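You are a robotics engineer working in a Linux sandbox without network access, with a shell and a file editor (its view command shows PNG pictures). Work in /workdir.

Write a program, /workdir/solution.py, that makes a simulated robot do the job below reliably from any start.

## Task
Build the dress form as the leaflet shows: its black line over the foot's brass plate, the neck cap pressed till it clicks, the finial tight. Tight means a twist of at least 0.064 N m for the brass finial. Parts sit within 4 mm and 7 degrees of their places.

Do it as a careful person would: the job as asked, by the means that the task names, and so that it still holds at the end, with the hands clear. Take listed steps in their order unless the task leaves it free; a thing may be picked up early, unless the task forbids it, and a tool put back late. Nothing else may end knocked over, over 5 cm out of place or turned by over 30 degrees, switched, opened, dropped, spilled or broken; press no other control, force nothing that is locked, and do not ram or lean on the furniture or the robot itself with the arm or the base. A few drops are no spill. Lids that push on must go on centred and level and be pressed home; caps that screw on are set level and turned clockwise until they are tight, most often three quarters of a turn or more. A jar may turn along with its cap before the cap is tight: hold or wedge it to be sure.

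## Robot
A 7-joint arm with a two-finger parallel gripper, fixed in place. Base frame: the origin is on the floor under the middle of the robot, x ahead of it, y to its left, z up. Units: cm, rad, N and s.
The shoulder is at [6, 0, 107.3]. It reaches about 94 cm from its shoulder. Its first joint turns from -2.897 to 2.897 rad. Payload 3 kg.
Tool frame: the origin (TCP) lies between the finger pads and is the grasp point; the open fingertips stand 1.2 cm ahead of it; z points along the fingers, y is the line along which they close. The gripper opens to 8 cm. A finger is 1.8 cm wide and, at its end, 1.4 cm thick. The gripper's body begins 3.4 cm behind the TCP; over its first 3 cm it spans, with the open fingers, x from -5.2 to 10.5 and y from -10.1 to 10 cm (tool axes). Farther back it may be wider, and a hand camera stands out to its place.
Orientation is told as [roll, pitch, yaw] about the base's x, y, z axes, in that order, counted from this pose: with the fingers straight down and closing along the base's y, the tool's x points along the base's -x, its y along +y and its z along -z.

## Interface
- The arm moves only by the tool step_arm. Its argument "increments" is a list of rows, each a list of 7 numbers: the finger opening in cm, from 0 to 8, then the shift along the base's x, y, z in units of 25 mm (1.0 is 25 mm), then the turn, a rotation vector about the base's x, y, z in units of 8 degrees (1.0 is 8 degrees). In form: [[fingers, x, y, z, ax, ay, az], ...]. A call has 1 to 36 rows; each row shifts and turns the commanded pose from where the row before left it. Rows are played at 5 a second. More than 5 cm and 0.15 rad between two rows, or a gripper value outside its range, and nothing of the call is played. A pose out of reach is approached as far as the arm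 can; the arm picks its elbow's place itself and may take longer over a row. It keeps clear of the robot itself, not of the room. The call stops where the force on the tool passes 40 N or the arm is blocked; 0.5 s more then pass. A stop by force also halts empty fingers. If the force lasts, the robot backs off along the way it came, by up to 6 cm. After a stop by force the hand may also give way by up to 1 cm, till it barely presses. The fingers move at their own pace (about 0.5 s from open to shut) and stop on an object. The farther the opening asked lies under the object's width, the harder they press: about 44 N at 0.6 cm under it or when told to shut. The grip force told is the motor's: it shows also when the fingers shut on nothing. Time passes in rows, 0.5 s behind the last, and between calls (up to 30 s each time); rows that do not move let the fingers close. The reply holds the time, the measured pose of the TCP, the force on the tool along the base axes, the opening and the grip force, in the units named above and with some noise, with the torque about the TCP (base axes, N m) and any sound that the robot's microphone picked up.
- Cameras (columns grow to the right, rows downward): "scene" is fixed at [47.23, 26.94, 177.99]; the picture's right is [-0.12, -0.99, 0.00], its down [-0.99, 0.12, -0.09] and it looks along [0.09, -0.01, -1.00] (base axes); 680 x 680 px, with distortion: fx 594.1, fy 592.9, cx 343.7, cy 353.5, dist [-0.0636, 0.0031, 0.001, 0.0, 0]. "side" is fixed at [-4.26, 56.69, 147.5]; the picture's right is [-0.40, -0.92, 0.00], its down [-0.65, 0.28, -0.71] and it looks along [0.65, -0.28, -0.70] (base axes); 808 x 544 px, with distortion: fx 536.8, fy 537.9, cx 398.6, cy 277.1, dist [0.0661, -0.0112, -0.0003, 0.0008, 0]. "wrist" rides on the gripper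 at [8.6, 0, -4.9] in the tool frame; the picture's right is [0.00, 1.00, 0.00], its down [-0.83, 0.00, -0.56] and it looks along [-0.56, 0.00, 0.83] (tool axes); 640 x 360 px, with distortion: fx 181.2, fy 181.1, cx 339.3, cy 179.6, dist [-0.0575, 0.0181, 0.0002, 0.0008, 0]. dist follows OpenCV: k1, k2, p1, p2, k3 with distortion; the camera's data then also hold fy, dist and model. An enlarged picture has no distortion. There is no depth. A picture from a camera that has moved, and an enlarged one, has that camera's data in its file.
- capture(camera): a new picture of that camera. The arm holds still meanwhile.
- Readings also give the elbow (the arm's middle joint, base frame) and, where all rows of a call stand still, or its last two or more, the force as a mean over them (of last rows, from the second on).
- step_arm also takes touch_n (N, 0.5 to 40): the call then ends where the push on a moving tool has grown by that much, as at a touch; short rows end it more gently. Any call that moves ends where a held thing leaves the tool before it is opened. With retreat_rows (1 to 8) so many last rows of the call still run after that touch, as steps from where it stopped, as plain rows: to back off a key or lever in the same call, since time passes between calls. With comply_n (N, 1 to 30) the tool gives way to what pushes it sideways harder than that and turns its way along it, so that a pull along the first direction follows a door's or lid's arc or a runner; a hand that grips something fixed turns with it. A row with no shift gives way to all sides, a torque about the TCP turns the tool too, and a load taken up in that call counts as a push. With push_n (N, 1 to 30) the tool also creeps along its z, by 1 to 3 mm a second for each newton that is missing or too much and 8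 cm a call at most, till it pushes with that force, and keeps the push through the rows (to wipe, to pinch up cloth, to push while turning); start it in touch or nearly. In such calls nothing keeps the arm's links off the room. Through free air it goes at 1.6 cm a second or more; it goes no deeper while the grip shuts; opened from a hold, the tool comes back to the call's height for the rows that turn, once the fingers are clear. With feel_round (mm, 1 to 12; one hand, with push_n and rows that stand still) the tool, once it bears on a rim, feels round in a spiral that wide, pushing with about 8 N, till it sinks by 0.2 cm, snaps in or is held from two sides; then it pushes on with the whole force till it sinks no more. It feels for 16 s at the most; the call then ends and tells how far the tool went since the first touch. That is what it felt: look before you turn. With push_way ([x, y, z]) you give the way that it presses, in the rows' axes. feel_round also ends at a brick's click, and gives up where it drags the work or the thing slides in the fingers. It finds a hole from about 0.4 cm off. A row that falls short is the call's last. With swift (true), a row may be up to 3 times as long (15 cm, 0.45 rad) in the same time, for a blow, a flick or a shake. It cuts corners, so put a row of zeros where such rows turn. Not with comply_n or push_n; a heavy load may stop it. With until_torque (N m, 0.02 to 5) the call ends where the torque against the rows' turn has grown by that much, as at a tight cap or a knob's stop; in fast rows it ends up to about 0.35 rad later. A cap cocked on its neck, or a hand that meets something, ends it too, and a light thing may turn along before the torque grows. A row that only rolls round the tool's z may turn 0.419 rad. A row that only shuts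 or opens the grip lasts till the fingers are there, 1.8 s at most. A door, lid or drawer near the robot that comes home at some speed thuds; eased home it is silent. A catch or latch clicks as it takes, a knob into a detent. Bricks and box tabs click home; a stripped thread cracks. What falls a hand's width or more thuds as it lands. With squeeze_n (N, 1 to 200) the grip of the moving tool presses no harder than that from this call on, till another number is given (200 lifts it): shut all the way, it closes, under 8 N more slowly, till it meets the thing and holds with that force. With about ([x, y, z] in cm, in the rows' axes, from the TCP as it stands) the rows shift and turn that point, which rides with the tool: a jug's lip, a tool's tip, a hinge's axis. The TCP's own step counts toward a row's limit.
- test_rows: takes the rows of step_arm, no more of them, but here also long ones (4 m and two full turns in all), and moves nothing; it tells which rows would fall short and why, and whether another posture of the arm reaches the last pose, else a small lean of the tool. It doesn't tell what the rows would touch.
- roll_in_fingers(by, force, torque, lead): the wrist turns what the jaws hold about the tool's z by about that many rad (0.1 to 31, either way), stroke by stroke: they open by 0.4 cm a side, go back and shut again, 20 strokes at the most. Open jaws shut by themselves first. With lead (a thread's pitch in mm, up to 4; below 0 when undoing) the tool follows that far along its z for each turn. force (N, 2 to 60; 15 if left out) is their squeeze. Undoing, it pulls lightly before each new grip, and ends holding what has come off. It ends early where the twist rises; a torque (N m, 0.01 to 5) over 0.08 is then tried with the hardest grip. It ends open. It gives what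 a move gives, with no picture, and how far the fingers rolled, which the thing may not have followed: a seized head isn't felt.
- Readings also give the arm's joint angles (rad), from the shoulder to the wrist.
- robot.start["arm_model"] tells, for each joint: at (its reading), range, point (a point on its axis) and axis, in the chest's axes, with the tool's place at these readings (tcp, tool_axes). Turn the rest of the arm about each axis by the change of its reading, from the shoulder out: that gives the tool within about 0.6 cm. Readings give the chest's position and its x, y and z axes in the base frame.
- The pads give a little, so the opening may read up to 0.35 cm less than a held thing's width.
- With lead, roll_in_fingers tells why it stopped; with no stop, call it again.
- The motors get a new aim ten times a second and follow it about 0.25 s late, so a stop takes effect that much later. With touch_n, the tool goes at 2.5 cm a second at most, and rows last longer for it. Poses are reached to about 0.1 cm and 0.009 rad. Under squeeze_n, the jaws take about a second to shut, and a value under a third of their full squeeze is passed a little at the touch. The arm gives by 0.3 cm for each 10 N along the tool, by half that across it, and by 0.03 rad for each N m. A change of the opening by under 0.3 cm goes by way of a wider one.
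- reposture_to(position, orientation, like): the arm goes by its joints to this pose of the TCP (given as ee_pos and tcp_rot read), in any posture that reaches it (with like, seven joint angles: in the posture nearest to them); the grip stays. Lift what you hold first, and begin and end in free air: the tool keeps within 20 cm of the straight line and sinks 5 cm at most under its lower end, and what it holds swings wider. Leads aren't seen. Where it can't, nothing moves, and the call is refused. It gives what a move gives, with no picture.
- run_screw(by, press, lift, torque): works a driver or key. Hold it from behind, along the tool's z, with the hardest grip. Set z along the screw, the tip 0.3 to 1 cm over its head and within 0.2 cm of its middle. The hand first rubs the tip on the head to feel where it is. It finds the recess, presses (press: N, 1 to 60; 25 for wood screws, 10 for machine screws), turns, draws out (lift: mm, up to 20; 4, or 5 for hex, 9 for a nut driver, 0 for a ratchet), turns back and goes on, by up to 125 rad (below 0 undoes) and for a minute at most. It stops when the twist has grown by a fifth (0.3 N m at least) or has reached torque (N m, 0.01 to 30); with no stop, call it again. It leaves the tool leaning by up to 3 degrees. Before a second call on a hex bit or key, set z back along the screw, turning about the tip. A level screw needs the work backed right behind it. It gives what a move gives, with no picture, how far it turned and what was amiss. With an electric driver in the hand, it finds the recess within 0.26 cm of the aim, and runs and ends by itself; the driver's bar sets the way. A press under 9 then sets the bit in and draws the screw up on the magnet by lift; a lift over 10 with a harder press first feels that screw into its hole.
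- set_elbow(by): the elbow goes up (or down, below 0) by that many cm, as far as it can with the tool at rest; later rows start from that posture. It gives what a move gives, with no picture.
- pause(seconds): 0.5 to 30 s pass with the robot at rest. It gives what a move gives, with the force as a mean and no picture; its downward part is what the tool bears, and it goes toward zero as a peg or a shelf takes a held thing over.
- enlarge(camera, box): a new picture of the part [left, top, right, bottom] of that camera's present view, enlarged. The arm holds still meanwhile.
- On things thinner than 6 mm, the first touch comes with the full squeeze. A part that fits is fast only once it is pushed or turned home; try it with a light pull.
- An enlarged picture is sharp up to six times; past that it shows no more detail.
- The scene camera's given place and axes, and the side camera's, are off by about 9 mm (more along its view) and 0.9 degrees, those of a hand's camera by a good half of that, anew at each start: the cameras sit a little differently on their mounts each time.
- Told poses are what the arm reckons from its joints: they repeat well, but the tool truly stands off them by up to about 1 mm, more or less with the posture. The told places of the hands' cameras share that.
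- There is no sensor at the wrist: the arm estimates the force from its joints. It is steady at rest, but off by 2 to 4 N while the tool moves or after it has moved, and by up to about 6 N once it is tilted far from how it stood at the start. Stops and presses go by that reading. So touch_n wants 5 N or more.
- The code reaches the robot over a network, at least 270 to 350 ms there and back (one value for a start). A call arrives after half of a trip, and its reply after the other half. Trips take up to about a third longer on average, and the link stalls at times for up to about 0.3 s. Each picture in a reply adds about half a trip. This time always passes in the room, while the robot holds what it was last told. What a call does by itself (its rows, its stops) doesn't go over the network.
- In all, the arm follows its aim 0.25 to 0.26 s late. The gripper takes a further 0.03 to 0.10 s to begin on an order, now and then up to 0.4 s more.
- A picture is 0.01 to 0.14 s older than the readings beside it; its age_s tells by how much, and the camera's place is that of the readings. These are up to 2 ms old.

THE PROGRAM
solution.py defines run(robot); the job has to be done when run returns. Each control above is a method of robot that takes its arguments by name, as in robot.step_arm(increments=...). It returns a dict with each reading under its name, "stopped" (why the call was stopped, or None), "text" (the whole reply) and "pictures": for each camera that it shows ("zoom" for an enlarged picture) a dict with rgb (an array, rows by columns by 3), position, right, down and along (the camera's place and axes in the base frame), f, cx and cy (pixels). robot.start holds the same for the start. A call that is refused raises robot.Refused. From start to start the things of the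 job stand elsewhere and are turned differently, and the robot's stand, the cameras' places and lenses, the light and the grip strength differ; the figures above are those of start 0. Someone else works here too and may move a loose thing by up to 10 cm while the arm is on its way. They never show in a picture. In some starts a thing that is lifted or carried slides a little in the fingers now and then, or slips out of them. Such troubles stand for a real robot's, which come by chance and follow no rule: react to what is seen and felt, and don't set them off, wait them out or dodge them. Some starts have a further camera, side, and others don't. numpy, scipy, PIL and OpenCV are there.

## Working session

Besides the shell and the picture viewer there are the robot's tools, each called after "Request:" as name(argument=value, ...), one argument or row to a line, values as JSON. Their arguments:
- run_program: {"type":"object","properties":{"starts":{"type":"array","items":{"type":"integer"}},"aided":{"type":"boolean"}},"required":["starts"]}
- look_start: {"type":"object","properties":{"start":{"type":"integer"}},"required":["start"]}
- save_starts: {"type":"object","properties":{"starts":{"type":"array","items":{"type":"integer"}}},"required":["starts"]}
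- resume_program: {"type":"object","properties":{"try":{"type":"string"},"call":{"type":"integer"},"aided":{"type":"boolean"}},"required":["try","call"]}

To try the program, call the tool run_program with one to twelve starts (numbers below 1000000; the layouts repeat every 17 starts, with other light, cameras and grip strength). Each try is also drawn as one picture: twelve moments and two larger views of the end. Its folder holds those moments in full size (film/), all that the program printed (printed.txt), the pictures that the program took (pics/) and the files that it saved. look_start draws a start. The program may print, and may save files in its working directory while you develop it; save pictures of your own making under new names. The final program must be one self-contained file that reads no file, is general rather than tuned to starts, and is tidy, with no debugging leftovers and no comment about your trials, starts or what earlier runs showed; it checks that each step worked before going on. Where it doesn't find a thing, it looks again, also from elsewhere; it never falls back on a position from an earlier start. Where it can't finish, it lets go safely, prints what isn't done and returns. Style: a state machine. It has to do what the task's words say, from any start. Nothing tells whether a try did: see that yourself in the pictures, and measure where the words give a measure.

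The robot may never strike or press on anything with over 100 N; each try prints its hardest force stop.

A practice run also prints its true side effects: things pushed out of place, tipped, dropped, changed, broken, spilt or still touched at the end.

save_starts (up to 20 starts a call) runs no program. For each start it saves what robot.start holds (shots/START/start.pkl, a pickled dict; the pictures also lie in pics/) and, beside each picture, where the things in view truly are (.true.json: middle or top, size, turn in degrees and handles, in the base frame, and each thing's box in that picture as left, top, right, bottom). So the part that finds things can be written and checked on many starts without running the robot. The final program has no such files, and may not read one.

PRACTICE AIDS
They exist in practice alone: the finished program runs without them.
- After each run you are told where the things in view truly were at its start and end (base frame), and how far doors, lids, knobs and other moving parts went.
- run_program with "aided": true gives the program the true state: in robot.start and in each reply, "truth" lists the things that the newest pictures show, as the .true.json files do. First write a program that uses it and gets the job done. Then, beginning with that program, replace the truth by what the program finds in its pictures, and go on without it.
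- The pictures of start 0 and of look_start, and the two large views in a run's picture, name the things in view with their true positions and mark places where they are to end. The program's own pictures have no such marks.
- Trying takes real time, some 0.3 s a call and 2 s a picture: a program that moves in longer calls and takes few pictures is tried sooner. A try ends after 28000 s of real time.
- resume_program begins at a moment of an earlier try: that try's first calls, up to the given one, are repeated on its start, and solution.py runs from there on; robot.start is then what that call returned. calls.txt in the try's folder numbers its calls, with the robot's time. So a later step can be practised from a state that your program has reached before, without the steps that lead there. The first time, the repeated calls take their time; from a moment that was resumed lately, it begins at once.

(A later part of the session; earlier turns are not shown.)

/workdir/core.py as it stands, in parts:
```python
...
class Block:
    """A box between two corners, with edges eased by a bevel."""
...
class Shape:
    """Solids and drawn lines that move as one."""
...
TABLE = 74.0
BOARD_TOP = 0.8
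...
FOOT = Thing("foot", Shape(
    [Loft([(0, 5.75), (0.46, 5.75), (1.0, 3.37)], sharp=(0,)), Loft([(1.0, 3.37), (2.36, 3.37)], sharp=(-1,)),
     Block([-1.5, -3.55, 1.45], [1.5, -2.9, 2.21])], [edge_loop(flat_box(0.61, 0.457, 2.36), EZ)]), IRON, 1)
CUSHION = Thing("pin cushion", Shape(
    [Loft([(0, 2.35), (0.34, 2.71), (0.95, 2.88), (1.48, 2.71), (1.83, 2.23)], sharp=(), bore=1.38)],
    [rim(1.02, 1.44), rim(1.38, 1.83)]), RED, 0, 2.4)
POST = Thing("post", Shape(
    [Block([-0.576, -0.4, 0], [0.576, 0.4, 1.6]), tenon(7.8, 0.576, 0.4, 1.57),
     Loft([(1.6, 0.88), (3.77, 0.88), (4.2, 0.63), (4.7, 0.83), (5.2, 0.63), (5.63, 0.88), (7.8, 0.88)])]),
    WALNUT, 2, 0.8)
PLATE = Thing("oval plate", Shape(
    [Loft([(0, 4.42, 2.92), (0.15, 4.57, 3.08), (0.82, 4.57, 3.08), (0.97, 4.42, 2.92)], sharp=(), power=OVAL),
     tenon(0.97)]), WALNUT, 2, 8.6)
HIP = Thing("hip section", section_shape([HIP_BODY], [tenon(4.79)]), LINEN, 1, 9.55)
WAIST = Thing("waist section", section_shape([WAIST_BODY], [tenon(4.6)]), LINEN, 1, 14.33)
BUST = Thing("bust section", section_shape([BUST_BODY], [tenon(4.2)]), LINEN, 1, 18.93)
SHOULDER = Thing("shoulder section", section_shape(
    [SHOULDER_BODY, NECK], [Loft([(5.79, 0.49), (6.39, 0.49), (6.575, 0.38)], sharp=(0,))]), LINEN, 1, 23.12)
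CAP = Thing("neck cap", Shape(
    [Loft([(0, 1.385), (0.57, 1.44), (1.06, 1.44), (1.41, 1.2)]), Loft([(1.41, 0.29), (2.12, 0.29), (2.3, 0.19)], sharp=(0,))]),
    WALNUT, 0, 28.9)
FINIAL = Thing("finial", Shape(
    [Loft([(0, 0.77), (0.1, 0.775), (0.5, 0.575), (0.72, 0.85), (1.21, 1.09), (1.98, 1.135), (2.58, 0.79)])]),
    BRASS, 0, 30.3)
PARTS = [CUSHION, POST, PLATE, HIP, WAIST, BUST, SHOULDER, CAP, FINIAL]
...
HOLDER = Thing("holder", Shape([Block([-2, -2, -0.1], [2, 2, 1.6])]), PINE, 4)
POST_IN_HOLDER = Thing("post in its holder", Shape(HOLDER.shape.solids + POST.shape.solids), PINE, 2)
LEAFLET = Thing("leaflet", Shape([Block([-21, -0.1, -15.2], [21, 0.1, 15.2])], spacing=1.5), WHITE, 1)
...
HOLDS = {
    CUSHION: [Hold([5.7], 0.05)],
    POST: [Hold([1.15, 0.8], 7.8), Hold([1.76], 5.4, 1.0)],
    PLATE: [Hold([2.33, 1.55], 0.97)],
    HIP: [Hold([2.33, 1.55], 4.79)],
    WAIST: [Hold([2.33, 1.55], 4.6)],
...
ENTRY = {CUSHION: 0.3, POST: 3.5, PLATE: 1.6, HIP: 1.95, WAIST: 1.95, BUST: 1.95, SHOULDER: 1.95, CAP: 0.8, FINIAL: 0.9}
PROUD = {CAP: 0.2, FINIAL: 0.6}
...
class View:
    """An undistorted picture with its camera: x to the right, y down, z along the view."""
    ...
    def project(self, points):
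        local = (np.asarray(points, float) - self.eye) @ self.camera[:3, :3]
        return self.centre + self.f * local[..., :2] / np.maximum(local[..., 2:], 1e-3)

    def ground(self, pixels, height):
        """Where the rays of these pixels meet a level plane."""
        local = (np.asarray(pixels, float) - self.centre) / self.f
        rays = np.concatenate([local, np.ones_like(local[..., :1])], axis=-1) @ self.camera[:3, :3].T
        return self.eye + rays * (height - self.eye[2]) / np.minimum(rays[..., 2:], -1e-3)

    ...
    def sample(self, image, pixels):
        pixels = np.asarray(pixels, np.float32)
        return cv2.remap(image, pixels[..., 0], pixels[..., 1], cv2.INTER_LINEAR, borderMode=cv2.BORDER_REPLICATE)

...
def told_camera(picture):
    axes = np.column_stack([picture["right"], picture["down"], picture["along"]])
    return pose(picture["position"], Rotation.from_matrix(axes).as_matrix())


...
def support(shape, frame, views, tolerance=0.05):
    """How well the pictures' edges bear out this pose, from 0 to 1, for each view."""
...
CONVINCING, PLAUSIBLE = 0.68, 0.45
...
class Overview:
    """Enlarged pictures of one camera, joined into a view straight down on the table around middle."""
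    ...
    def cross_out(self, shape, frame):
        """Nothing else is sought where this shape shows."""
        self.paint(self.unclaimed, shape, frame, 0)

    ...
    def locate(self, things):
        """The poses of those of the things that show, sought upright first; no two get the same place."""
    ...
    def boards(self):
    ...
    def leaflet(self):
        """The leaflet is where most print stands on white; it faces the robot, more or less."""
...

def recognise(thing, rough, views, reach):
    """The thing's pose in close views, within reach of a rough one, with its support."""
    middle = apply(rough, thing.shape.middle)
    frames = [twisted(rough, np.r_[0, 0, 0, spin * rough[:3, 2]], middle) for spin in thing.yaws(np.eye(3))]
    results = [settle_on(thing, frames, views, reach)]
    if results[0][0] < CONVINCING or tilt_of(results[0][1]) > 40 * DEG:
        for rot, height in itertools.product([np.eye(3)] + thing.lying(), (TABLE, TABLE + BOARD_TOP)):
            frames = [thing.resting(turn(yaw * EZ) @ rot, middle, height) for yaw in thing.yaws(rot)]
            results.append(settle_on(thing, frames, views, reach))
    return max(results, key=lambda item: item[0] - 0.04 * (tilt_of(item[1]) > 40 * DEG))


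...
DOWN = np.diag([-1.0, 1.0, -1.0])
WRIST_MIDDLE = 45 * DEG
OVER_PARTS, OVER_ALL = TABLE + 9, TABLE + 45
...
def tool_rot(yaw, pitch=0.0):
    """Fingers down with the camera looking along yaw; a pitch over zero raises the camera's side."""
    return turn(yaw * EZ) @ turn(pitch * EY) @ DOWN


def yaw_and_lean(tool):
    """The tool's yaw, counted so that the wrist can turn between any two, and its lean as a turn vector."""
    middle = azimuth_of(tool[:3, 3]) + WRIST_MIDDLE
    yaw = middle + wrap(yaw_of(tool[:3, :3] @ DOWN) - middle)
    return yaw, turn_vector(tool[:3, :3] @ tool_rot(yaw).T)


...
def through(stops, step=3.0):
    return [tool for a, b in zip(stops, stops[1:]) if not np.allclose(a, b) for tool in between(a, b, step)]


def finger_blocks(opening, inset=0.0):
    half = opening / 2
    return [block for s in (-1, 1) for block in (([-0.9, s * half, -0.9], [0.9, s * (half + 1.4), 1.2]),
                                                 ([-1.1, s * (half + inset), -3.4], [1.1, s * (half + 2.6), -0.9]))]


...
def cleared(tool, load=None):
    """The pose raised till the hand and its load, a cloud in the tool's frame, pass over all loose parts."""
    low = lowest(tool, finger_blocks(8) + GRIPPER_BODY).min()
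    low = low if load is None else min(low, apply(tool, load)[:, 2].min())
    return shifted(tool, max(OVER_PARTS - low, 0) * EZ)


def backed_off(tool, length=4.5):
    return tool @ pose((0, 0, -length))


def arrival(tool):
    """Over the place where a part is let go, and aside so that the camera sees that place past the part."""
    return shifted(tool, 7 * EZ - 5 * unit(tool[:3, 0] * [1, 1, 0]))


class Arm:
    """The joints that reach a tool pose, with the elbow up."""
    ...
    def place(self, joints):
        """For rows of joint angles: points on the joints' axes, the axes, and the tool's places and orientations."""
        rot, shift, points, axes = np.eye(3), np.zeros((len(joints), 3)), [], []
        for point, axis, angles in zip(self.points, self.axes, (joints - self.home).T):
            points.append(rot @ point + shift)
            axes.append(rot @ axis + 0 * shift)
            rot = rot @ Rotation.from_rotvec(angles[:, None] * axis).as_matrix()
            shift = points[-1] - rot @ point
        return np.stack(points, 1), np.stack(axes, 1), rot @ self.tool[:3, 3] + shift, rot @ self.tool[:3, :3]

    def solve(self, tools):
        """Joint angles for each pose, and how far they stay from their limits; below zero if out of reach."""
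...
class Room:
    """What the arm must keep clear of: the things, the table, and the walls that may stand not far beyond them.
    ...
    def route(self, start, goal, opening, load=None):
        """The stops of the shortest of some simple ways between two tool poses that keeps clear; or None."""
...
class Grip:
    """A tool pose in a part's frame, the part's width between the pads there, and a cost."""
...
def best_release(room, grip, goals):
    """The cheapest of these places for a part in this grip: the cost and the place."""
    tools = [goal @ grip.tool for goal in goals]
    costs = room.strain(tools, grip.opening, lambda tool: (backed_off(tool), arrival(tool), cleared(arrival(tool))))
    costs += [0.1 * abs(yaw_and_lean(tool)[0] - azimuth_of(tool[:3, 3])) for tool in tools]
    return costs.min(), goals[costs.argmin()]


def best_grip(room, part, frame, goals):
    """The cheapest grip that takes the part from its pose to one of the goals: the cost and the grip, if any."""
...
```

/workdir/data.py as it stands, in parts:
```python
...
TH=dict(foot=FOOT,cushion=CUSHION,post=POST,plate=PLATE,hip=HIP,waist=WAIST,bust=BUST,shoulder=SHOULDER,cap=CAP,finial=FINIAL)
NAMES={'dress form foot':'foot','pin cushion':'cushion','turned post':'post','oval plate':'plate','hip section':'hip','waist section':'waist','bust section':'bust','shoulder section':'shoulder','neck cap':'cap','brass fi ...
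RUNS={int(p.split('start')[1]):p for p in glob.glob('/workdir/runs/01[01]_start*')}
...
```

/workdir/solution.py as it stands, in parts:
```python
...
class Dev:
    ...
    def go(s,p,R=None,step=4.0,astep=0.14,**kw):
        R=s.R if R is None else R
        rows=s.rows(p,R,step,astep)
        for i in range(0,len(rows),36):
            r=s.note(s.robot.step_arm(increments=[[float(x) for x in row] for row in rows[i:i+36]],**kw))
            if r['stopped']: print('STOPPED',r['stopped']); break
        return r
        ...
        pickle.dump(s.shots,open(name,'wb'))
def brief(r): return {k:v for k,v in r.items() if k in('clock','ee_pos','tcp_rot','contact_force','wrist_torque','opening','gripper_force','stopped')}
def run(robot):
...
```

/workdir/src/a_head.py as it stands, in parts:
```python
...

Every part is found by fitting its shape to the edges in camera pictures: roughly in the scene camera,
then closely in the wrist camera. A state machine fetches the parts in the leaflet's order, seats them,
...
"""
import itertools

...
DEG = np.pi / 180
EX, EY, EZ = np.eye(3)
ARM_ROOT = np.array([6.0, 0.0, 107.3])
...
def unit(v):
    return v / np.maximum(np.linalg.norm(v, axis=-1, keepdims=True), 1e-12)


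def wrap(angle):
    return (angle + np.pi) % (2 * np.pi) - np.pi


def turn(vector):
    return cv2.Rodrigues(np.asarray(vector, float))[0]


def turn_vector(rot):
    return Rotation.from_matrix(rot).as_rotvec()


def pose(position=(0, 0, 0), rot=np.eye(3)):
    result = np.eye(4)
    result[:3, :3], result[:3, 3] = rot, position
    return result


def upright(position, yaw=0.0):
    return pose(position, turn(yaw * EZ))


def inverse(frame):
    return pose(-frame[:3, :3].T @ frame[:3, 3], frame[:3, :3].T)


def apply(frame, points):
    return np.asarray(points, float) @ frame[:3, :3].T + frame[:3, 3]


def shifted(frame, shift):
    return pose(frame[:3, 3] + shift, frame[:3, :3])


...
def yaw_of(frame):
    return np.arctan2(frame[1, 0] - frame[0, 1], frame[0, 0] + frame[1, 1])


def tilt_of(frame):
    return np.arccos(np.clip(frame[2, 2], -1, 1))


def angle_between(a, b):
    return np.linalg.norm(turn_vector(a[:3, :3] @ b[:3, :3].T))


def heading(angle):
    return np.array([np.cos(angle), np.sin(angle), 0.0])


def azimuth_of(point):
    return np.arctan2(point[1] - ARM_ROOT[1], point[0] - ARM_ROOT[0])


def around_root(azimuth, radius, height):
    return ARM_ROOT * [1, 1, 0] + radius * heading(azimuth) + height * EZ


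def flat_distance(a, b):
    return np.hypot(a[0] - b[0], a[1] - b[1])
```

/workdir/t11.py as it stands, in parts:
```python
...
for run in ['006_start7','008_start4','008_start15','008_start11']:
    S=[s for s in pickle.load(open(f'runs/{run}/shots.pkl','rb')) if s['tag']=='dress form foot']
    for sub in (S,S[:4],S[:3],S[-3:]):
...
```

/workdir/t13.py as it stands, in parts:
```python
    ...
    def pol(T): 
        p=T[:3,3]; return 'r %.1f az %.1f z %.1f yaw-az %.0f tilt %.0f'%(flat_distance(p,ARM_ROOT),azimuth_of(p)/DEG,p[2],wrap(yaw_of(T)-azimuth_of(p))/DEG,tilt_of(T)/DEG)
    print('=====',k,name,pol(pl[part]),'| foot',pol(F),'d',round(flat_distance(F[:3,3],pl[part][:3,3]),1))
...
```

```bash
cd /workdir && sed -i 's/^import itertools$/import collections\nimport enum\nimport itertools/' src/a_head.py && cat > src/g_hand.py <<'EOF'

# ---------------------------------------------------------------- the hand

class Setback(Exception):
    """A step did not work out."""


class Hand:
    """The gripper on its arm, with the wrist camera."""

    def __init__(self, robot):
        self.robot, self.asked, self.clicks = robot, 8.0, 0
        self.note(robot.start)
        self.lens = robot.capture(camera="wrist")["pictures"]["wrist"]
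        self.mount = self.told_mount = inverse(self.tool) @ told_camera(self.lens)

    def note(self, reply):
        """Takes in a reply's readings and tells why its call was stopped, if it was."""
        self.tool = pose(reply["ee_pos"], Rotation.from_euler("xyz", reply["tcp_rot"]).as_matrix() @ DOWN)
        self.opening = reply["opening"]
        self.clicks += any(sound in str(reply.get("heard")) for sound in ("snap", "click"))
        return reply["stopped"]

    def play(self, tools, rest=0, **options):
        """Goes through the poses, then rests for some rows. Tells why it was stopped, if it was."""
        steps = [np.r_[(b - a)[:3, 3] / 2.5, turn_vector(b[:3, :3] @ a[:3, :3].T) / (8 * DEG)]
                 for a, b in zip([self.tool] + tools, tools)] + [np.zeros(6)] * rest
        rows = [[float(self.asked), *step.tolist()] for step in steps]
        for first in range(0, len(rows), 36):
            stopped = self.note(self.robot.step_arm(increments=rows[first:first + 36], **options))
            if stopped:
                return stopped
        return None

    def move(self, stops, step=3.0):
        stopped = self.play(through([self.tool] + stops, step), rest=1)
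        if stopped:
            raise Setback(f"the arm was stopped: {stopped}")

    def close_in(self, goal, way=EZ):
        """Comes to a pose from one side in shrinking steps, each of which corrects the one before."""
        for length in (1.2, 0.5, 0.2, 0):
            self.move([shifted(goal, length * way)], 1.5)

    def creep(self, goal, way=EZ):
        """Goes slowly along a straight line that ends at the goal. Tells whether it touched something before."""
        lengths = np.arange(0, (self.tool - goal)[:3, 3] @ way - 0.1, 0.25)[::-1]
        return bool(self.play([shifted(goal, length * way) for length in lengths], touch_n=6))

    def open(self, width):
        self.asked = width
        self.play([], rest=3)

    def shut(self, force):
        self.asked = 0.0
        self.play([], rest=6, squeeze_n=force)

    def press(self, force, **options):
        self.play([], rest=10, push_n=force, push_way=[0, 0, -1], **options)

    def screw(self, angle, torque):
        """Rolls what is between the fingers clockwise. Tells whether the twist rose to the torque."""
        stopped = self.note(self.robot.roll_in_fingers(by=angle, force=15, torque=torque, lead=1.0))
        self.asked = self.opening
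        return "torque" in str(stopped)

    def enlarge(self, box):
        picture = self.robot.enlarge(camera="wrist", box=[int(side) for side in box])["pictures"]["zoom"]
        return picture, told_camera(picture) @ inverse(self.told_mount)

    def look(self, points, margin):
        """An enlarged view of these points and a margin round them."""
        local = apply(inverse(self.tool @ self.mount), points)
        depth = np.maximum(local[:, 2:], 3)
        square = ((local[:, :2] / depth) ** 2).sum(axis=1, keepdims=True).clip(max=3)
        (k1, k2), f, size = self.lens["dist"][:2], self.lens["f"], np.array(self.lens["rgb"].shape[1::-1])
        pixels = [self.lens["cx"], self.lens["cy"]] + f * local[:, :2] / depth * (1 + k1 * square + k2 * square ** 2)
        low, high = (np.clip(end, 0, size) for end in (pixels.min(axis=0), pixels.max(axis=0)))
        half = np.maximum((high - low) / 2 + f * margin / depth.mean(), size / 12)
        picture, tool = self.enlarge([*np.maximum((low + high) / 2 - half, 0), *np.minimum((low + high) / 2 + half, size)])
        view = View(picture, tool @ self.mount, tool)
        view.covers.append((Shape([Block(*block) for block in finger_blocks(self.opening, 0.9)]), tool))
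        return view


class Map:
    """Where things are: as measured closely, or as the scene camera saw them, set right by those seen both ways."""

    def __init__(self):
        self.seen, self.measured, self.pairs = {}, {}, []

    def __contains__(self, thing):
        return thing in self.measured or thing in self.seen

    def __getitem__(self, thing):
        return self.measured[thing] if thing in self.measured else self.corrected(self.seen[thing])

    def places(self, *without):
        return {thing: self[thing] for thing in {**self.seen, **self.measured} if thing not in without}

    def corrected(self, frame):
        """The pose moved by the shift, turn and scale that best carry the seen places onto the measured ones."""
        if not self.pairs:
            return frame
        seen, measured = np.transpose(self.pairs)
        spread, errors = seen - seen.mean(), measured - seen
        slope = spread.conj() @ errors / (spread.conj() @ spread + 400)
        error = errors.mean() + slope * (complex(*frame[:2, 3]) - seen.mean())
        return shifted(frame, [error.real, error.imag, 0])

    def measure(self, thing, frame):
        if thing in self.seen and (not self.pairs or flat_distance(self[thing][:3, 3], frame[:3, 3]) < 1.5):
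            self.pairs.append([complex(*apply(place, thing.shape.middle)[:2]) for place in (self.seen[thing], frame)])
        self.forget(thing)
        self.measured[thing] = frame

    def forget(self, thing):
        self.seen.pop(thing, None)
        self.measured.pop(thing, None)

EOF
cat > src/h_states.py <<'EOF'

# ---------------------------------------------------------------- the state machine

State = enum.Enum("State", "SURVEY CALIBRATE CHOOSE SEEK INSPECT PLAN GRASP CARRY PUT_ASIDE SEAT CHECK PRESS SCREW "
                           "STRAIGHTEN RECOVER GIVE_UP FINISH END")


class Builder:
    """Has a method for each state, which does that step, checks it and gives the next state."""
    PATIENCE = 10
    TIGHT = 0.1

    def __init__(self, robot):
        self.robot, self.hand, self.arm, self.map = robot, Hand(robot), Arm(robot.start), Map()
        scene = robot.start["pictures"]["scene"]
        self.middle = View(scene).ground([scene["cx"], scene["cy"]], TABLE)
        self.built, self.awkward, self.straight = [], [], False
        self.part, self.staging, self.grip, self.goal, self.holding = FOOT, False, None, None, False
        self.setbacks = collections.Counter()

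    def step(self, state):
        try:
            return getattr(self, state.name.lower())()
        except (Setback, self.robot.Refused) as trouble:
            print(f"{self.part.name}, {state.name.lower()}: {trouble}")
            self.setbacks[self.part] += 1
            if state in (State.GIVE_UP, State.FINISH):
                return State.END
            return State.RECOVER if self.setbacks[self.part] < self.PATIENCE else State.GIVE_UP

    # ---- going about and looking

    def room(self, *without):
        return Room(self.arm, self.map.places(*without))

    def travel(self, goal):
        load = apply(inverse(self.grip.tool), self.part.shape.cloud) if self.holding else None
        opening = self.hand.opening if self.holding else max(self.hand.opening, self.hand.asked)
        way = self.room().route(cleared(self.hand.tool, load), cleared(goal, load), opening, load)
        if way is None:
            raise Setback("no clear way")
        self.hand.move(way + [goal])

    def go_high(self, azimuth, radius, pitch=0.0):
        self.travel(pose(around_root(azimuth, radius, OVER_ALL), tool_rot(azimuth, pitch)))

    def view_of(self, thing, frame, margin):
        view = self.hand.look(apply(frame, thing.shape.cloud), margin)
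        view.covers += [(other.shape, place) for other, place in self.map.places(thing, LEAFLET, *BOARDS).items()
                        if flat_distance(place[:3, 3], frame[:3, 3]) < 25]
        if self.holding and thing is not self.part:
            view.covers.append((self.part.shape, view.tool @ inverse(self.grip.tool)))
        return view

    def go_to_see(self, thing, frame, earlier, distance=11, turned=70 * DEG):
        """Goes where the camera sees the thing well, from a side that differs from the earlier views'."""
        middle = apply(frame, thing.shape.middle)
        sights = [unit(middle - view.eye) for view in earlier]
        line_seen = thing.line is None or any(abs(sight @ frame[:3, 1]) > 0.4 for sight in sights)

        def cost(viewpoint):
            tool, sight = viewpoint
            sameness = sum(max(turned - abs(wrap(np.arctan2(*sight[:2]) - np.arctan2(*old[:2]))), 0) for old in sights)
            effort = np.linalg.norm((tool - self.hand.tool)[:3, 3]) / 30 + abs(yaw_and_lean(tool)[0] - yaw_and_lean(self.hand.tool)[0]) / 4
            return (4 * sameness + effort + 4 * abs(sight[2] + 0.72) + np.linalg.norm(tool[:3, 3] - middle) / 10
                    + (0 if line_seen else 8 * max(0.55 - abs(sight @ frame[:3, 1]), 0)))

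        self.hand.asked = 8.0
        viewpoints = self.room(thing).viewpoints(middle, distance, 8) or self.room(thing).viewpoints(middle, distance + 12, 8)
        if not viewpoints:
            raise Setback(f"no place from which to see the {thing.name}")
        self.travel(min(viewpoints, key=cost)[0])

    def examine(self, thing, frame, reach):
        """Measures the thing near this pose from two sides or more. Tells whether it is there."""
        views = []
        for count in range(1, 5):
            self.go_to_see(thing, frame, views)
            views.append(self.view_of(thing, frame, reach + 0.5))
            score, found = recognise(thing, frame, views[::-1], reach)
            sure = True
            if score > PLAUSIBLE:
                frame, reach = found, 1.0
                if thing.line is not None:
                    frame, margin = rightway(thing, frame, views)
                    sure = margin > 0.8
            if count > 1 and (score < PLAUSIBLE or sure and score > CONVINCING - 0.06 * (count - 2)):
                break
        if score > PLAUSIBLE:
            self.map.measure(thing, frame)
        return score > PLAUSIBLE

    def look_in_hand(self):
        if self.hand.opening < self.grip.width / 3:
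            raise Setback("it has left the fingers")
        view = self.view_of(self.part, self.hand.tool @ inverse(self.grip.tool), 1.0)
        score, held = in_hand(self.part, inverse(self.grip.tool), view)
        if score < PLAUSIBLE:
            raise Setback("it does not show in the fingers")
        self.grip.tool = inverse(held)

    def overviews(self, around):
        """Overviews from ever new places, each with the register of the map in which its finds belong."""
        for side in (-1, 1):
            self.go_high(azimuth_of(self.middle) + side * 90 * DEG, 35)
            tiles = [self.robot.enlarge(camera="scene", box=[left, top, left + 236, top + 236])["pictures"]["zoom"]
                     for left, top in itertools.product((0, 222, 444), repeat=2)]
            yield Overview(tiles, self.middle, 64, told_camera(tiles[0])), self.map.seen

    def scout(self, wanted, around):
        """Looks over the table till the wanted things are found; other missing things are noted on the way."""
        for overview, register in self.overviews(around):
            if LEAFLET not in self.map:
                register.update(overview.leaflet())
            register.update({board: frame for board, frame in overview.boards().items() if board not in self.map})
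            for thing in [LEAFLET, HOLDER, *self.built]:
                if thing in self.map:
                    overview.cross_out(thing.shape, self.map.as_in(register, thing))
            loose = [thing for thing in [FOOT, *PARTS] if thing not in self.built]
            found = overview.locate([POST_IN_HOLDER if thing is POST and HOLDER not in self.map else thing for thing in loose])
            if POST_IN_HOLDER in found:
                found[POST] = found[HOLDER] = found.pop(POST_IN_HOLDER)
            for thing in found:
                self.map.forget(thing)
            register.update(found)
            if all(thing in self.map for thing in wanted):
                return True
        return False

    # ---- where parts are to go

    def misturn(self, part):
        """How far a keyed part is turned from the foot's front."""
        return wrap(part.turns * (yaw_of(self.map[part]) - yaw_of(self.map[FOOT]))) / max(part.turns, 1)

    def base(self):
        return [thing for thing in self.built if thing is not CUSHION][-1]

    def seats(self, part):
        base = self.base()
        yaw = yaw_of(self.map[FOOT]) + self.misturn(base) - np.clip(self.misturn(base), -DEG, DEG)
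        axis = apply(self.map[base], (0, 0, base.shape.high[2] - 1))
        spot = [axis[0], axis[1], self.map[base][2, 3] + part.seat - base.seat]
        return [upright(spot, yaw + spin) for spin in np.linspace(0, 2 * np.pi, part.turns or 24, endpoint=False)]

    def spare_places(self, part):
        """Upright poses at the roomiest handy spots of the boards."""
        others = self.room(part, *BOARDS).tree
        ticks = np.linspace(-1, 1, 9) * (12 - part.shape.high[0])
        spots = [apply(self.map[board], (x, y, 0)) * [1, 1, 0] + (TABLE + BOARD_TOP) * EZ
                 for board in BOARDS if board in self.map for x in ticks for y in ticks]
        spots.sort(key=lambda spot: -min(others.query(spot + 5 * EZ)[0], 14) - min(flat_distance(spot, self.map[FOOT][:3, 3]), 24) / 2
                   + abs(flat_distance(spot, ARM_ROOT) - 58) / 4 + max(flat_distance(spot, ARM_ROOT) - 68, 0))
        spots = [spot for spot in spots if others.query(spot + 2 * EZ)[0] > part.shape.high[0] + 2]
        if not spots:
            raise Setback("no free spot on the boards")
        return [upright(spot, yaw * DEG) for spot in spots[:2] for yaw in range(0, 360, 30)]

    def hemmed_in(self):
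        """The parts that will be hard to fetch when their turn comes."""
        places, result = self.map.places(), []
        for part in PARTS:
            frame = places.pop(part, None)
            if frame is not None and best_grip(Room(self.arm, places), part, frame, self.seats(part))[0] > 3 and part is not POST:
                result.append(part)
            places[part] = self.seats(part)[0]
        return result

    def release(self):
        self.hand.open(self.grip.opening)
        if self.holding:
            self.map.measured[self.part] = self.hand.tool @ inverse(self.grip.tool)
        self.holding = False
        self.hand.move([backed_off(self.hand.tool)], 1.5)

    def reach_round(self, part, height):
        """Brings the open fingers straight down round a part on top of the form; gives that pose."""
        spot = apply(self.map[part], (0, 0, height))
        tool = pose(spot, tool_rot(azimuth_of(spot) + WRIST_MIDDLE))
        self.grip = Grip(inverse(self.map[part]) @ tool, HOLDS[part][0].widths[0], 0)
        self.hand.asked = self.grip.opening
        self.travel(backed_off(tool))
        self.hand.close_in(tool)
        return tool

    # ---- states

    def survey(self):
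        self.hand.move([pose(around_root(azimuth_of(self.hand.tool[:3, 3]), 38, 112), self.hand.tool[:3, :3])])
        return State.CALIBRATE if self.scout([FOOT, LEAFLET], self.middle) or FOOT in self.map else State.GIVE_UP

    def calibrate(self):
        """Measures the foot from all round, which also tells how the wrist camera truly sits."""
        hand, frame = self.hand, self.map[FOOT]
        self.go_high(azimuth_of(frame[:3, 3]), max(flat_distance(frame[:3, 3], ARM_ROOT) - 20, 35))
        views = [self.view_of(FOOT, frame, 5)]
        score, frame = recognise(FOOT, frame, views, 5)
        if score < PLAUSIBLE:
            self.map.forget(FOOT)
            raise Setback("it is not where it was seen")
        for distance in (24, 11, 11, 22, 11, 11):
            self.map.pairs = [[complex(*place[:2, 3]) for place in (self.map.seen.get(FOOT, frame), frame)]]
            self.go_to_see(FOOT, frame, views[1:], distance)
            views.append(self.view_of(FOOT, frame, 2))
            frame = upright(frame[:3, 3] * [1, 1, 0] + TABLE * EZ, plate_side(frame, views))
            frame, hand.mount = calibrate(FOOT.shape, frame, views, hand.told_mount, hand.mount)
        if np.median(support(FOOT.shape, frame, views)) < PLAUSIBLE:
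            hand.mount = hand.told_mount
            raise Setback("its views do not agree")
        self.map.measure(FOOT, frame)
        self.built = [FOOT]
        self.awkward = self.hemmed_in()
        return State.CHOOSE

    def choose(self):
        remaining = [part for part in PARTS if part not in self.built]
        if not remaining:
            return State.STRAIGHTEN
        self.staging = bool(self.awkward)
        self.part = self.awkward[0] if self.staging else remaining[0]
        return State.INSPECT if self.part in self.map else State.SEEK

    def seek(self):
        around = self.map[self.part][:3, 3] if self.part in self.map else self.middle
        self.map.forget(self.part)
        if not self.scout([self.part], around):
            raise Setback("it is nowhere to be seen")
        return State.INSPECT

    def inspect(self):
        if self.examine(self.part, self.map[self.part], 2.5):
            return State.PLAN
        self.map.forget(self.part)
        raise Setback("it is not where it was seen")

    def plan(self):
        """Chooses a grip that takes the part to its seat, or else to a spot where it can be gripped anew."""
        part, room = self.part, self.room(self.part)
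        options = [] if self.staging else [(*best_grip(room, part, self.map[part], self.seats(part)), False)]
        if part is not POST and (self.staging or options[0][0] > 4):
            cost, grip = best_grip(room, part, self.map[part], self.spare_places(part))
            options.append((cost + 2, grip, True))
        _, self.grip, self.staging = min(options, key=lambda option: option[0])
        if self.grip is not None:
            return State.GRASP
        if part in self.awkward:
            self.awkward.remove(part)
            return State.CHOOSE
        neighbours = [other for other in PARTS if other in self.map and other not in [part, POST, *self.built]]
        self.awkward = sorted(neighbours, key=lambda other: flat_distance(self.map[other][:3, 3], self.map[part][:3, 3]))[:1]
        raise Setback("no grip reaches it")

    def grasp(self):
        hand, part, grip, frame = self.hand, self.part, self.grip, self.map[self.part]
        hand.asked = grip.opening
        self.travel(backed_off(frame @ grip.tool))
        view = self.view_of(part, frame, 1.0)
        frame = fit(part.shape, frame, [view], [0.05, 0.05, 0.03, 0.01, 0.01, 0.02], 0.15)
        if support(part.shape, frame, [view])[0] < PLAUSIBLE:
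            raise Setback("it is no longer where it was measured")
        tool = frame @ grip.tool
        hand.move([backed_off(tool, 3.0)])
        if hand.creep(tool, -tool[:3, 2]) and np.linalg.norm((hand.tool - tool)[:3, 3]) > 0.3:
            raise Setback("the fingers met something")
        hand.move([tool])
        hand.shut(12 if part is CUSHION else 40)
        if not -0.5 - 0.5 * (part is CUSHION) < hand.opening - grip.width < 0.3:
            raise Setback("the fingers did not shut on it rightly")
        grip.tool = inverse(frame) @ hand.tool
        self.holding = True
        self.map.forget(part)
        hand.move([shifted(hand.tool, (ENTRY[part] + 1.5) * EZ)], 0.8)
        return State.CARRY

    def carry(self):
        self.look_in_hand()
        goals = self.spare_places(self.part) if self.staging else self.seats(self.part)
        cost, self.goal = best_release(self.room(), self.grip, goals)
        if cost == np.inf:
            self.staging = not self.staging
            raise Setback("it cannot be let go in this grip")
        self.travel(arrival(self.goal @ self.grip.tool))
        return State.PUT_ASIDE if self.staging else State.SEAT

    def put_aside(self):
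        self.look_in_hand()
        tool = self.goal @ self.grip.tool
        self.hand.move([shifted(tool, 4 * EZ), shifted(tool, 1.0 * EZ)], 1.5)
        if not self.hand.creep(shifted(tool, -1.2 * EZ)):
            raise Setback("the board was not felt")
        self.release()
        self.awkward = [part for part in self.awkward if part is not self.part]
        return State.CHOOSE

    def seat(self):
        hand, part, base = self.hand, self.part, self.base()
        self.look_in_hand()
        view = self.view_of(base, self.map[base], 1.0)
        frame = fit(base.shape, self.map[base], [view], [0.15, 0.15, 0.01, 0.003, 0.003, 0.02], 0.2)
        if support(base.shape, frame, [view])[0] < PLAUSIBLE:
            raise Setback("the form is not where it was measured")
        self.map.measured[base] = frame
        self.goal = min(self.seats(part), key=lambda seat: angle_between(seat, self.goal))
        tool = self.goal @ self.grip.tool
        resting, hover = shifted(tool, PROUD.get(part, 0) * EZ), shifted(tool, (ENTRY[part] + 0.35) * EZ)
        hand.move([shifted(hover, 2.5 * EZ)])
        hand.close_in(hover)
        hand.creep(shifted(resting, -0.5 * EZ))
        if hand.tool[2, 3] > resting[2, 3] + 0.17 and hand.opening > self.grip.width / 3:
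            hand.press(10, feel_round=4)
        if hand.tool[2, 3] > resting[2, 3] + 0.17 or hand.opening < self.grip.width / 3:
            raise Setback("it did not go onto its seat")
        self.release()
        return State.CHECK

    def check(self):
        part = self.part
        if not self.examine(part, self.map[part], 1.0):
            self.map.forget(part)
            raise Setback("it does not show on the form")
        offset = inverse(self.seats(part)[0]) @ self.map[part]
        turned = abs(self.misturn(part) - self.misturn(self.base()))
        if np.hypot(*offset[:2, 3]) > 0.25 or offset[2, 3] > PROUD.get(part, 0) + 0.2 or tilt_of(offset) > 6 * DEG or turned > 8 * DEG:
            raise Setback("it does not sit rightly")
        if part in PROUD:
            return State.PRESS if part is CAP else State.SCREW
        self.built.append(part)
        return State.CHOOSE

    def press(self):
        clicks = self.hand.clicks
        self.reach_round(CAP, 1.4)
        self.hand.shut(40)
        for force in (24, 30):
            if self.hand.clicks == clicks:
                self.hand.press(force)
        self.release()
        if not self.examine(CAP, self.map[CAP], 1.0):
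            raise Setback("it does not show on the form")
        if self.map[CAP][2, 3] > self.seats(CAP)[0][2, 3] + (0.15 if self.hand.clicks > clicks else 0.06):
            raise Setback("it did not click home")
        self.built.append(CAP)
        return State.CHOOSE

    def screw(self):
        tool = self.reach_round(FINIAL, 1.7)
        tight = False
        for _ in range(8):
            tight = self.hand.screw(8, self.TIGHT)
            tool[2, 3] = self.hand.tool[2, 3]
            self.hand.move([tool])
            if tight:
                break
        self.release()
        if not self.examine(FINIAL, shifted(self.map[FINIAL], -PROUD[FINIAL] * EZ), 1.0):
            raise Setback("it does not show on the form")
        if not tight or self.map[FINIAL][2, 3] > self.seats(FINIAL)[0][2, 3] + 0.2:
            raise Setback("it is not screwed home")
        self.built.append(FINIAL)
        return State.CHOOSE

    def straighten(self):
        """Tightening winds up the play of all joints; dying swings of the cap leave each near its middle."""
        views, keyed = [], [SHOULDER, BUST, WAIST, HIP, PLATE]
        for _ in range(2):
            self.go_to_see(BUST, self.map[BUST], views, 20)
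            views.append(self.hand.look(np.concatenate([apply(self.map[part], part.shape.cloud) for part in keyed]), 0.5))
        for part in keyed:
            self.map.measured[part] = turned_in_form(part, self.map.places(), views)
        if max(abs(self.misturn(part)) for part in keyed) < 4 * DEG:
            self.straight = True
            return State.FINISH
        self.setbacks[FINIAL] += 1
        if self.setbacks[FINIAL] >= self.PATIENCE:
            return State.GIVE_UP
        self.reach_round(CAP, 1.5)
        self.hand.shut(40)
        start, misturn = self.hand.tool, self.misturn(SHOULDER)
        for swing in (13, -10, 7, -4.5, 2, 0):
            self.hand.move([pose(start[:3, 3], turn((swing * DEG - misturn) * EZ) @ start[:3, :3])])
        self.release()
        return State.STRAIGHTEN

    def recover(self):
        """Gets the hand clear, and goes on with the part if it is still held, or else from the start of its step."""
        if self.holding and self.hand.opening > self.grip.width / 3:
            self.hand.move([shifted(self.hand.tool, 3 * EZ)], 1.0)
            return State.CARRY
        self.holding = False
        self.hand.open(self.grip.opening if self.grip else 8.0)
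        self.hand.move([backed_off(self.hand.tool)], 1.5)
        return State.CHOOSE if self.built else State.SURVEY

    def give_up(self):
        undone = [part.name for part in PARTS if part not in self.built]
        print("Not done:", ", ".join(undone + ["turning the black line over the brass plate"]))
        return State.FINISH

    def finish(self):
        self.go_high(azimuth_of(self.hand.tool[:3, 3]), 35)
        if self.straight:
            print("The dress form is built.")
        return State.END


def run(robot):
    builder, state = Builder(robot), State.SURVEY
    while state is not State.END:
        state = builder.step(state)
EOF
python - <<'EOF'
s=open('/workdir/src/g_hand.py').read()
s=s.replace('''    def corrected(self, frame):''','''    def as_in(self, register, thing):
        """The thing's pose in the terms of one of the two registers."""
        frame = self[thing]
        return frame if register is self.measured else shifted(frame, (frame - self.corrected(frame))[:3, 3])

    def corrected(self, frame):''')
open('/workdir/src/g_hand.py','w').write(s)
s=open('/workdir/src/e_find.py').read()
s+='''

def plate_side(frame, views):
    """The foot's yaw that puts its brass plate where the views show most brass."""
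    yaws = np.arange(0, 360, 2) * DEG
    face = [(x, y, z) for x in np.linspace(-1.4, 1.4, 9) for y, z in ((-3.55, 1.6), (-3.55, 2.05), (-3.45, 2.21))]
    points = np.array([apply(upright(frame[:3, 3], yaw), face) for yaw in yaws])
    brass = []
    for view in views:
        facing = unit(view.eye - frame[:3, 3]) @ np.array([heading(yaw - 90 * DEG) for yaw in yaws]).T > -0.1
        top = view.sample(view.tones, view.project(apply(frame, [[(x, y, 2.36) for x in (-2, 2) for y in (-2, 2)]])))
        yellow = view.sample(view.tones, view.project(points))[..., 2] - np.median(top[..., 2])
        brass.append(facing * yellow.clip(0, 0.6).mean(axis=1))
    return yaws[np.sum(brass, axis=0).argmax()]


def turned_in_form(part, places, views):
    """The pose of a part in the finished form, which may have turned about the form's axis."""
    covers = [view.covers for view in views]
    for view in views:
        view.covers = view.covers + [(other.shape, places[other]) for other in PARTS if other is not part]
    frames = [places[part] @ upright((0, 0, 0), spin * DEG) for spin in range(-28, 29, 2)]
    frame = max(frames, key=lambda frame: support(part.shape, frame, views, 0.1).mean())
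    frame = fit(part.shape, frame, views, [0.1, 0.1, 0.03, 0.005, 0.005, 0.1], 0.15)
    for view, before in zip(views, covers):
        view.covers = before
    return frame

'''
open('/workdir/src/e_find.py','w').write(s)
EOF
cat > src/z_dev.py <<'EOF'

# ================================================================ DEV ONLY
import pickle as _pk, time as _tm, base64 as _b64, os as _os
np.set_printoptions(precision=2, suppress=True, linewidth=200)
_NAMES={'dress form foot':FOOT,'pin cushion':CUSHION,'turned post':POST,'oval plate':PLATE,'hip section':HIP,'waist section':WAIST,'bust section':BUST,'shoulder section':SHOULDER,'neck cap':CAP,'brass finial':FINIAL}
_ALL=[FOOT,*PARTS,HOLDER,LEAFLET,*BOARDS,POST_IN_HOLDER]
_D=dict(calls=0,truth={},clock=0,log=[],views=[],states={})
_RESUME=None
#RESUME
def _log(*a):
    _D['log'].append(' '.join(str(x) for x in a))
class _Robot:
    def __init__(s,r): s.r=r; s.start=r.start; s.Refused=r.Refused
    def __getattr__(s,n):
        def f(**kw):
            rep=getattr(s.r,n)(**kw); _D['calls']+=1; _D['clock']=rep.get('clock',_D['clock']); _D['reply']=rep
            for t in rep.get('truth') or []:
                if t['name'] in _NAMES: _D['truth'][_NAMES[t['name']]]=t
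            opts={k:v for k,v in kw.items() if k not in('increments','box','camera','push_way')}
            if n!='enlarge' and n!='capture' and (opts or rep.get('stopped') or rep.get('heard')):
                extra=[l for l in rep['text'].split('\n') if not l.startswith(('clock','ee_pos','tcp_rot','contact','wrist_t','opening','gripper','joint','elbow','chest','mean','truth'))]
                _log('     #%d'%_D['calls'],n,opts,rep['ee_pos'],'F',rep['contact_force'],'open',rep['opening'],' | '.join(extra)[:300])
            return rep
        return f
def _err(thing,frame):
    t=_D['truth'].get(thing)
    if t is None: return ''
    c=apply(frame,(thing.shape.low+thing.shape.high)/2)
    y=wrap(thing.turns*(yaw_of(frame)-t['yaw']*DEG))/max(thing.turns,1)/DEG
    return 'err %s yaw %.1f tilt %.1f/%s'%(c-t['centre'],y,tilt_of(frame)/DEG,t['tilt'])
def _keep(tag,thing,frame,view):
    ok,jpg=cv2.imencode('.jpg',view.rgb[:,:,::-1],[1,93])
    _D['views'].append(dict(tag=tag,call=_D['calls'],thing=_ALL.index(thing),frame=frame,jpg=jpg,f=view.f,centre=view.centre,camera=view.camera,tool=view.tool,
        covers=[([i for i,t in enumerate(_ALL) if t.shape is sh] or [(b.low,b.high) for b in sh.solids],fr) for sh,fr in view.covers],truth=_D['truth'].get(thing)))
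_recognise=recognise
def recognise(thing,rough,views,reach):
    t=_tm.process_time(); s,f=_recognise(thing,rough,views,reach)
    _log('   recognise',thing.name,'%.2f'%s,support(thing.shape,f,views),'moved',(f-rough)[:3,3],_err(thing,f),'cpu %.1f'%(_tm.process_time()-t)); _keep('rec',thing,f,views[0]); return s,f
_rightway=rightway
def rightway(thing,frame,views):
    f,m=_rightway(thing,frame,views); _log('   rightway %.2f'%m,_err(thing,f)); return f,m
_in_hand=in_hand
def in_hand(thing,expected,view):
    s,h=_in_hand(thing,expected,view); d=h@inverse(expected)
    _log('   in_hand %.2f'%s,'shift',apply(h,thing.shape.middle)-apply(expected,thing.shape.middle),'turn',turn_vector(d[:3,:3])/DEG,_err(thing,view.tool@h)); _keep('hand',thing,view.tool@h,view); return s,h
_calibrate=calibrate
def calibrate(shape,frame,views,told,mount):
    f,m=_calibrate(shape,frame,views,told,mount); e=inverse(told)@m
    _log('   calib',e[:3,3],turn_vector(e[:3,:3])/DEG,support(shape,f,views),_err(FOOT,f)); _keep('cal',FOOT,f,views[-1]); return f,m
_fit=fit
def fit(shape,frame,views,slack,error,pivot=None):
    f=_fit(shape,frame,views,slack,error,pivot)
    import sys
    who=sys._getframe(1).f_code.co_name
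    if who in('grasp','seat','turned_in_form'):
        thing=[t for t in _ALL if t.shape is shape][0]
        _log('   fit',who,thing.name,support(shape,f,views),'moved',(f-frame)[:3,3],'%.1f'%(wrap(yaw_of(f)-yaw_of(frame))/DEG),_err(thing,f))
        for v in views: _keep(who,thing,f,v)
    return f
_creep=Hand.creep
def _c(self,goal,way=EZ):
    a=(self.tool-goal)[:3,3]; r=_creep(self,goal,way); _log('   creep from',a,'to',(self.tool-goal)[:3,3],'turn',turn_vector(self.tool[:3,:3]@goal[:3,:3].T)/DEG); return r
Hand.creep=_c
_locate=Overview.locate
def _l(self,things):
    r=_locate(self,things)
    for t in things: _log('   located',t.name,*(() if t not in r else (r[t][:3,3],'tilt %.0f'%(tilt_of(r[t])/DEG),_err(POST if t is POST_IN_HOLDER else t,r[t]))))
    cv2.imwrite('overview_%d.jpg'%_D['calls'],self.view.rgb[:,:,::-1])
    return r
Overview.locate=_l
class _P(_pk.Pickler):
    def persistent_id(s,o): return _ALL.index(o) if isinstance(o,Thing) else None
class _U(_pk.Unpickler):
    def persistent_load(s,i): return _ALL[i]
def _dump(b,state):
    import io; f=io.BytesIO()
    d={k:v for k,v in vars(b).items() if k not in('robot','hand','arm','map','grip')}
    _P(f).dump((state.name,d,{k:v for k,v in vars(b.hand).items() if k not in('robot','lens')},vars(b.arm),vars(b.map),b.grip and vars(b.grip))); return f.getvalue()
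def run(robot):
    import io,traceback,builtins
    robot=_Robot(robot); global print
    def print(*a): builtins.print(*a); _log('PRINT',*a)
    if _RESUME:
        name,d,h,a,m,g=_U(io.BytesIO(_b64.b64decode(_RESUME[1]))).load()
        b=Builder.__new__(Builder); vars(b).update(d); b.robot=robot; b.hand=Hand(robot); vars(b.hand).update(h); b.arm=Arm.__new__(Arm); vars(b.arm).update(a); b.map=Map(); vars(b.map).update(m)
        b.grip=g and Grip(g['tool'],g['width'],g['cost']); state=State[name]; _D['calls']=_RESUME[0]+1
    else: b,state=Builder(robot),State.SURVEY
    t0=_tm.time()
    try:
        while state is not State.END:
            _D['states'][_D['calls']]=_dump(b,state)
            q=np.array(_D.get('reply',{}).get('joint angles',[0]*7)); dq=q-b.arm.solve([b.hand.tool])[0][0]
            _log('== #%d t=%.0f real %.0f'%(_D['calls'],_D['clock'],_tm.time()-t0),state.name,b.part.name,'staging' if b.staging else '','j3 %.2f dq %.2f'%(q[2],np.abs(dq).max()),
                 'grip pitch %.0f cost %.1f'%(np.arcsin(b.grip.tool[2,0])/DEG,b.grip.cost) if state is State.GRASP else '')
            state=b.step(state)
    except Exception: print(traceback.format_exc())
    if _D['truth'] and FOOT in _D['truth']:
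        robot.capture(camera='scene'); F=_D['truth'][FOOT]
        _log('TRUE yaws',[(t.name[:4],round(wrap(t.turns*(v['yaw']-F['yaw'])*DEG)/t.turns/DEG)) for t,v in _D['truth'].items() if t.turns])
    open('log.txt','w').write('\n'.join(_D['log'])); _pk.dump((_D['views'],_D['states']),open('dev.pkl','wb'))
    print('real %.0f s, clock %.0f, calls %d'%(_tm.time()-t0,_D['clock'],_D['calls']))
EOF
cat > mk.sh <<'EOF'
cd /workdir; cat src/[a-y]_*.py > core.py
if [ "$1" = dev ]; then cat core.py src/z_dev.py > solution.py; fi
if [ "$1" = final ]; then cp core.py solution.py; fi
if [ "$1" = resume ]; then python - "$2" "$3" <<'EOP'
import sys,pickle,base64
st=pickle.load(open('runs/%s/dev.pkl'%sys.argv[1],'rb'))[1]; c=int(sys.argv[2])
open('solution.py','w').write(open('core.py').read()+open('src/z_dev.py').read().replace('#RESUME','_RESUME=(%d,%r)'%(c,base64.b64encode(st[c]).decode())))
EOP
fi
EOF
sh mk.sh dev; python -c "import solution"
```

```text
(no output)
```

Request:
run_program(
  starts=[7],
  aided=true,
)

```text
start 7: the program ran to its end; ended at 304 s after 180 calls; force stops 0; side effects: none; picture: runs/012_start7/film.png
truly, at the start (base frame, cm): dress form foot middle [63.1, 30.3, 75.2], turned 158.0 degrees; pin cushion middle [37.5, 24.9, 74.9], turned 14.0 degrees; turned post middle [47.2, 41.5, 79.6], turned -45.0 degrees; oval plate middle [23.8, 49.6, 76.2], turned 28.0 degrees; hip section middle [82.7, 17.9, 78.2], turned -3.0 degrees; waist section middle [55.8, 43.7, 78.1], turned 139.0 degrees; bust section middle [79.0, 1.3, 77.9], turned -70.0 degrees; shoulder section middle [34.4, 41.3, 78.1], turned -168.0 degrees; neck cap middle [56.0, 15.3, 75.1], turned -58.0 degrees; brass finial middle [66.8, 1.8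, 76.2], turned -135.0 degrees; dress form parts board middle [41.5, 47.2, 75.2], turned -45.0 degrees
truly, at the end (base frame, cm): dress form foot middle [63.1, 30.3, 75.2], turned 158.0 degrees; pin cushion middle [63.1, 30.3, 77.3], turned -53.0 degrees; turned post middle [63.1, 30.3, 79.5], turned 157.0 degrees; oval plate middle [23.8, 49.6, 76.2], turned 28.0 degrees; hip section middle [82.7, 17.9, 78.2], turned -3.0 degrees; waist section middle [55.8, 43.7, 78.1], turned 139.0 degrees; bust section middle [79.0, 1.3, 77.9], turned -70.0 degrees; shoulder section middle [33.5, 47.1, 78.1], turned -169.0 degrees; neck cap middle [56.0, 15.3, 75.1], turned -58.0 degrees; brass finial middle [66.8, 1.8, 76.2], turned -135.0 degrees
oval plate, grasp: row 1 steps farther than a row can; nothing moved
oval plate, grasp: row 1 steps farther than a row can; nothing moved
oval plate, grasp: row 1 steps farther than a row can; nothing moved
oval plate, grasp: row 1 steps farther than a row can; nothing moved
oval plate, grasp: row 1 steps farther than a row can; nothing moved
oval plate, grasp: row 1 steps farther than a row can; nothing moved
oval plate, grasp: row 1 steps farther than a row can; nothing moved
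oval plate, grasp: row 1 steps farther than a row can; nothing moved
oval plate, grasp: row 1 steps farther than a row can; nothing moved
oval plate, grasp: row 1 steps farther than a row can; nothing moved
Not done: oval plate, hip section, waist section, bust section, shoulder section, neck cap, finial, turning the black line over the brass plate
real 390 s, clock 303, calls 170
```

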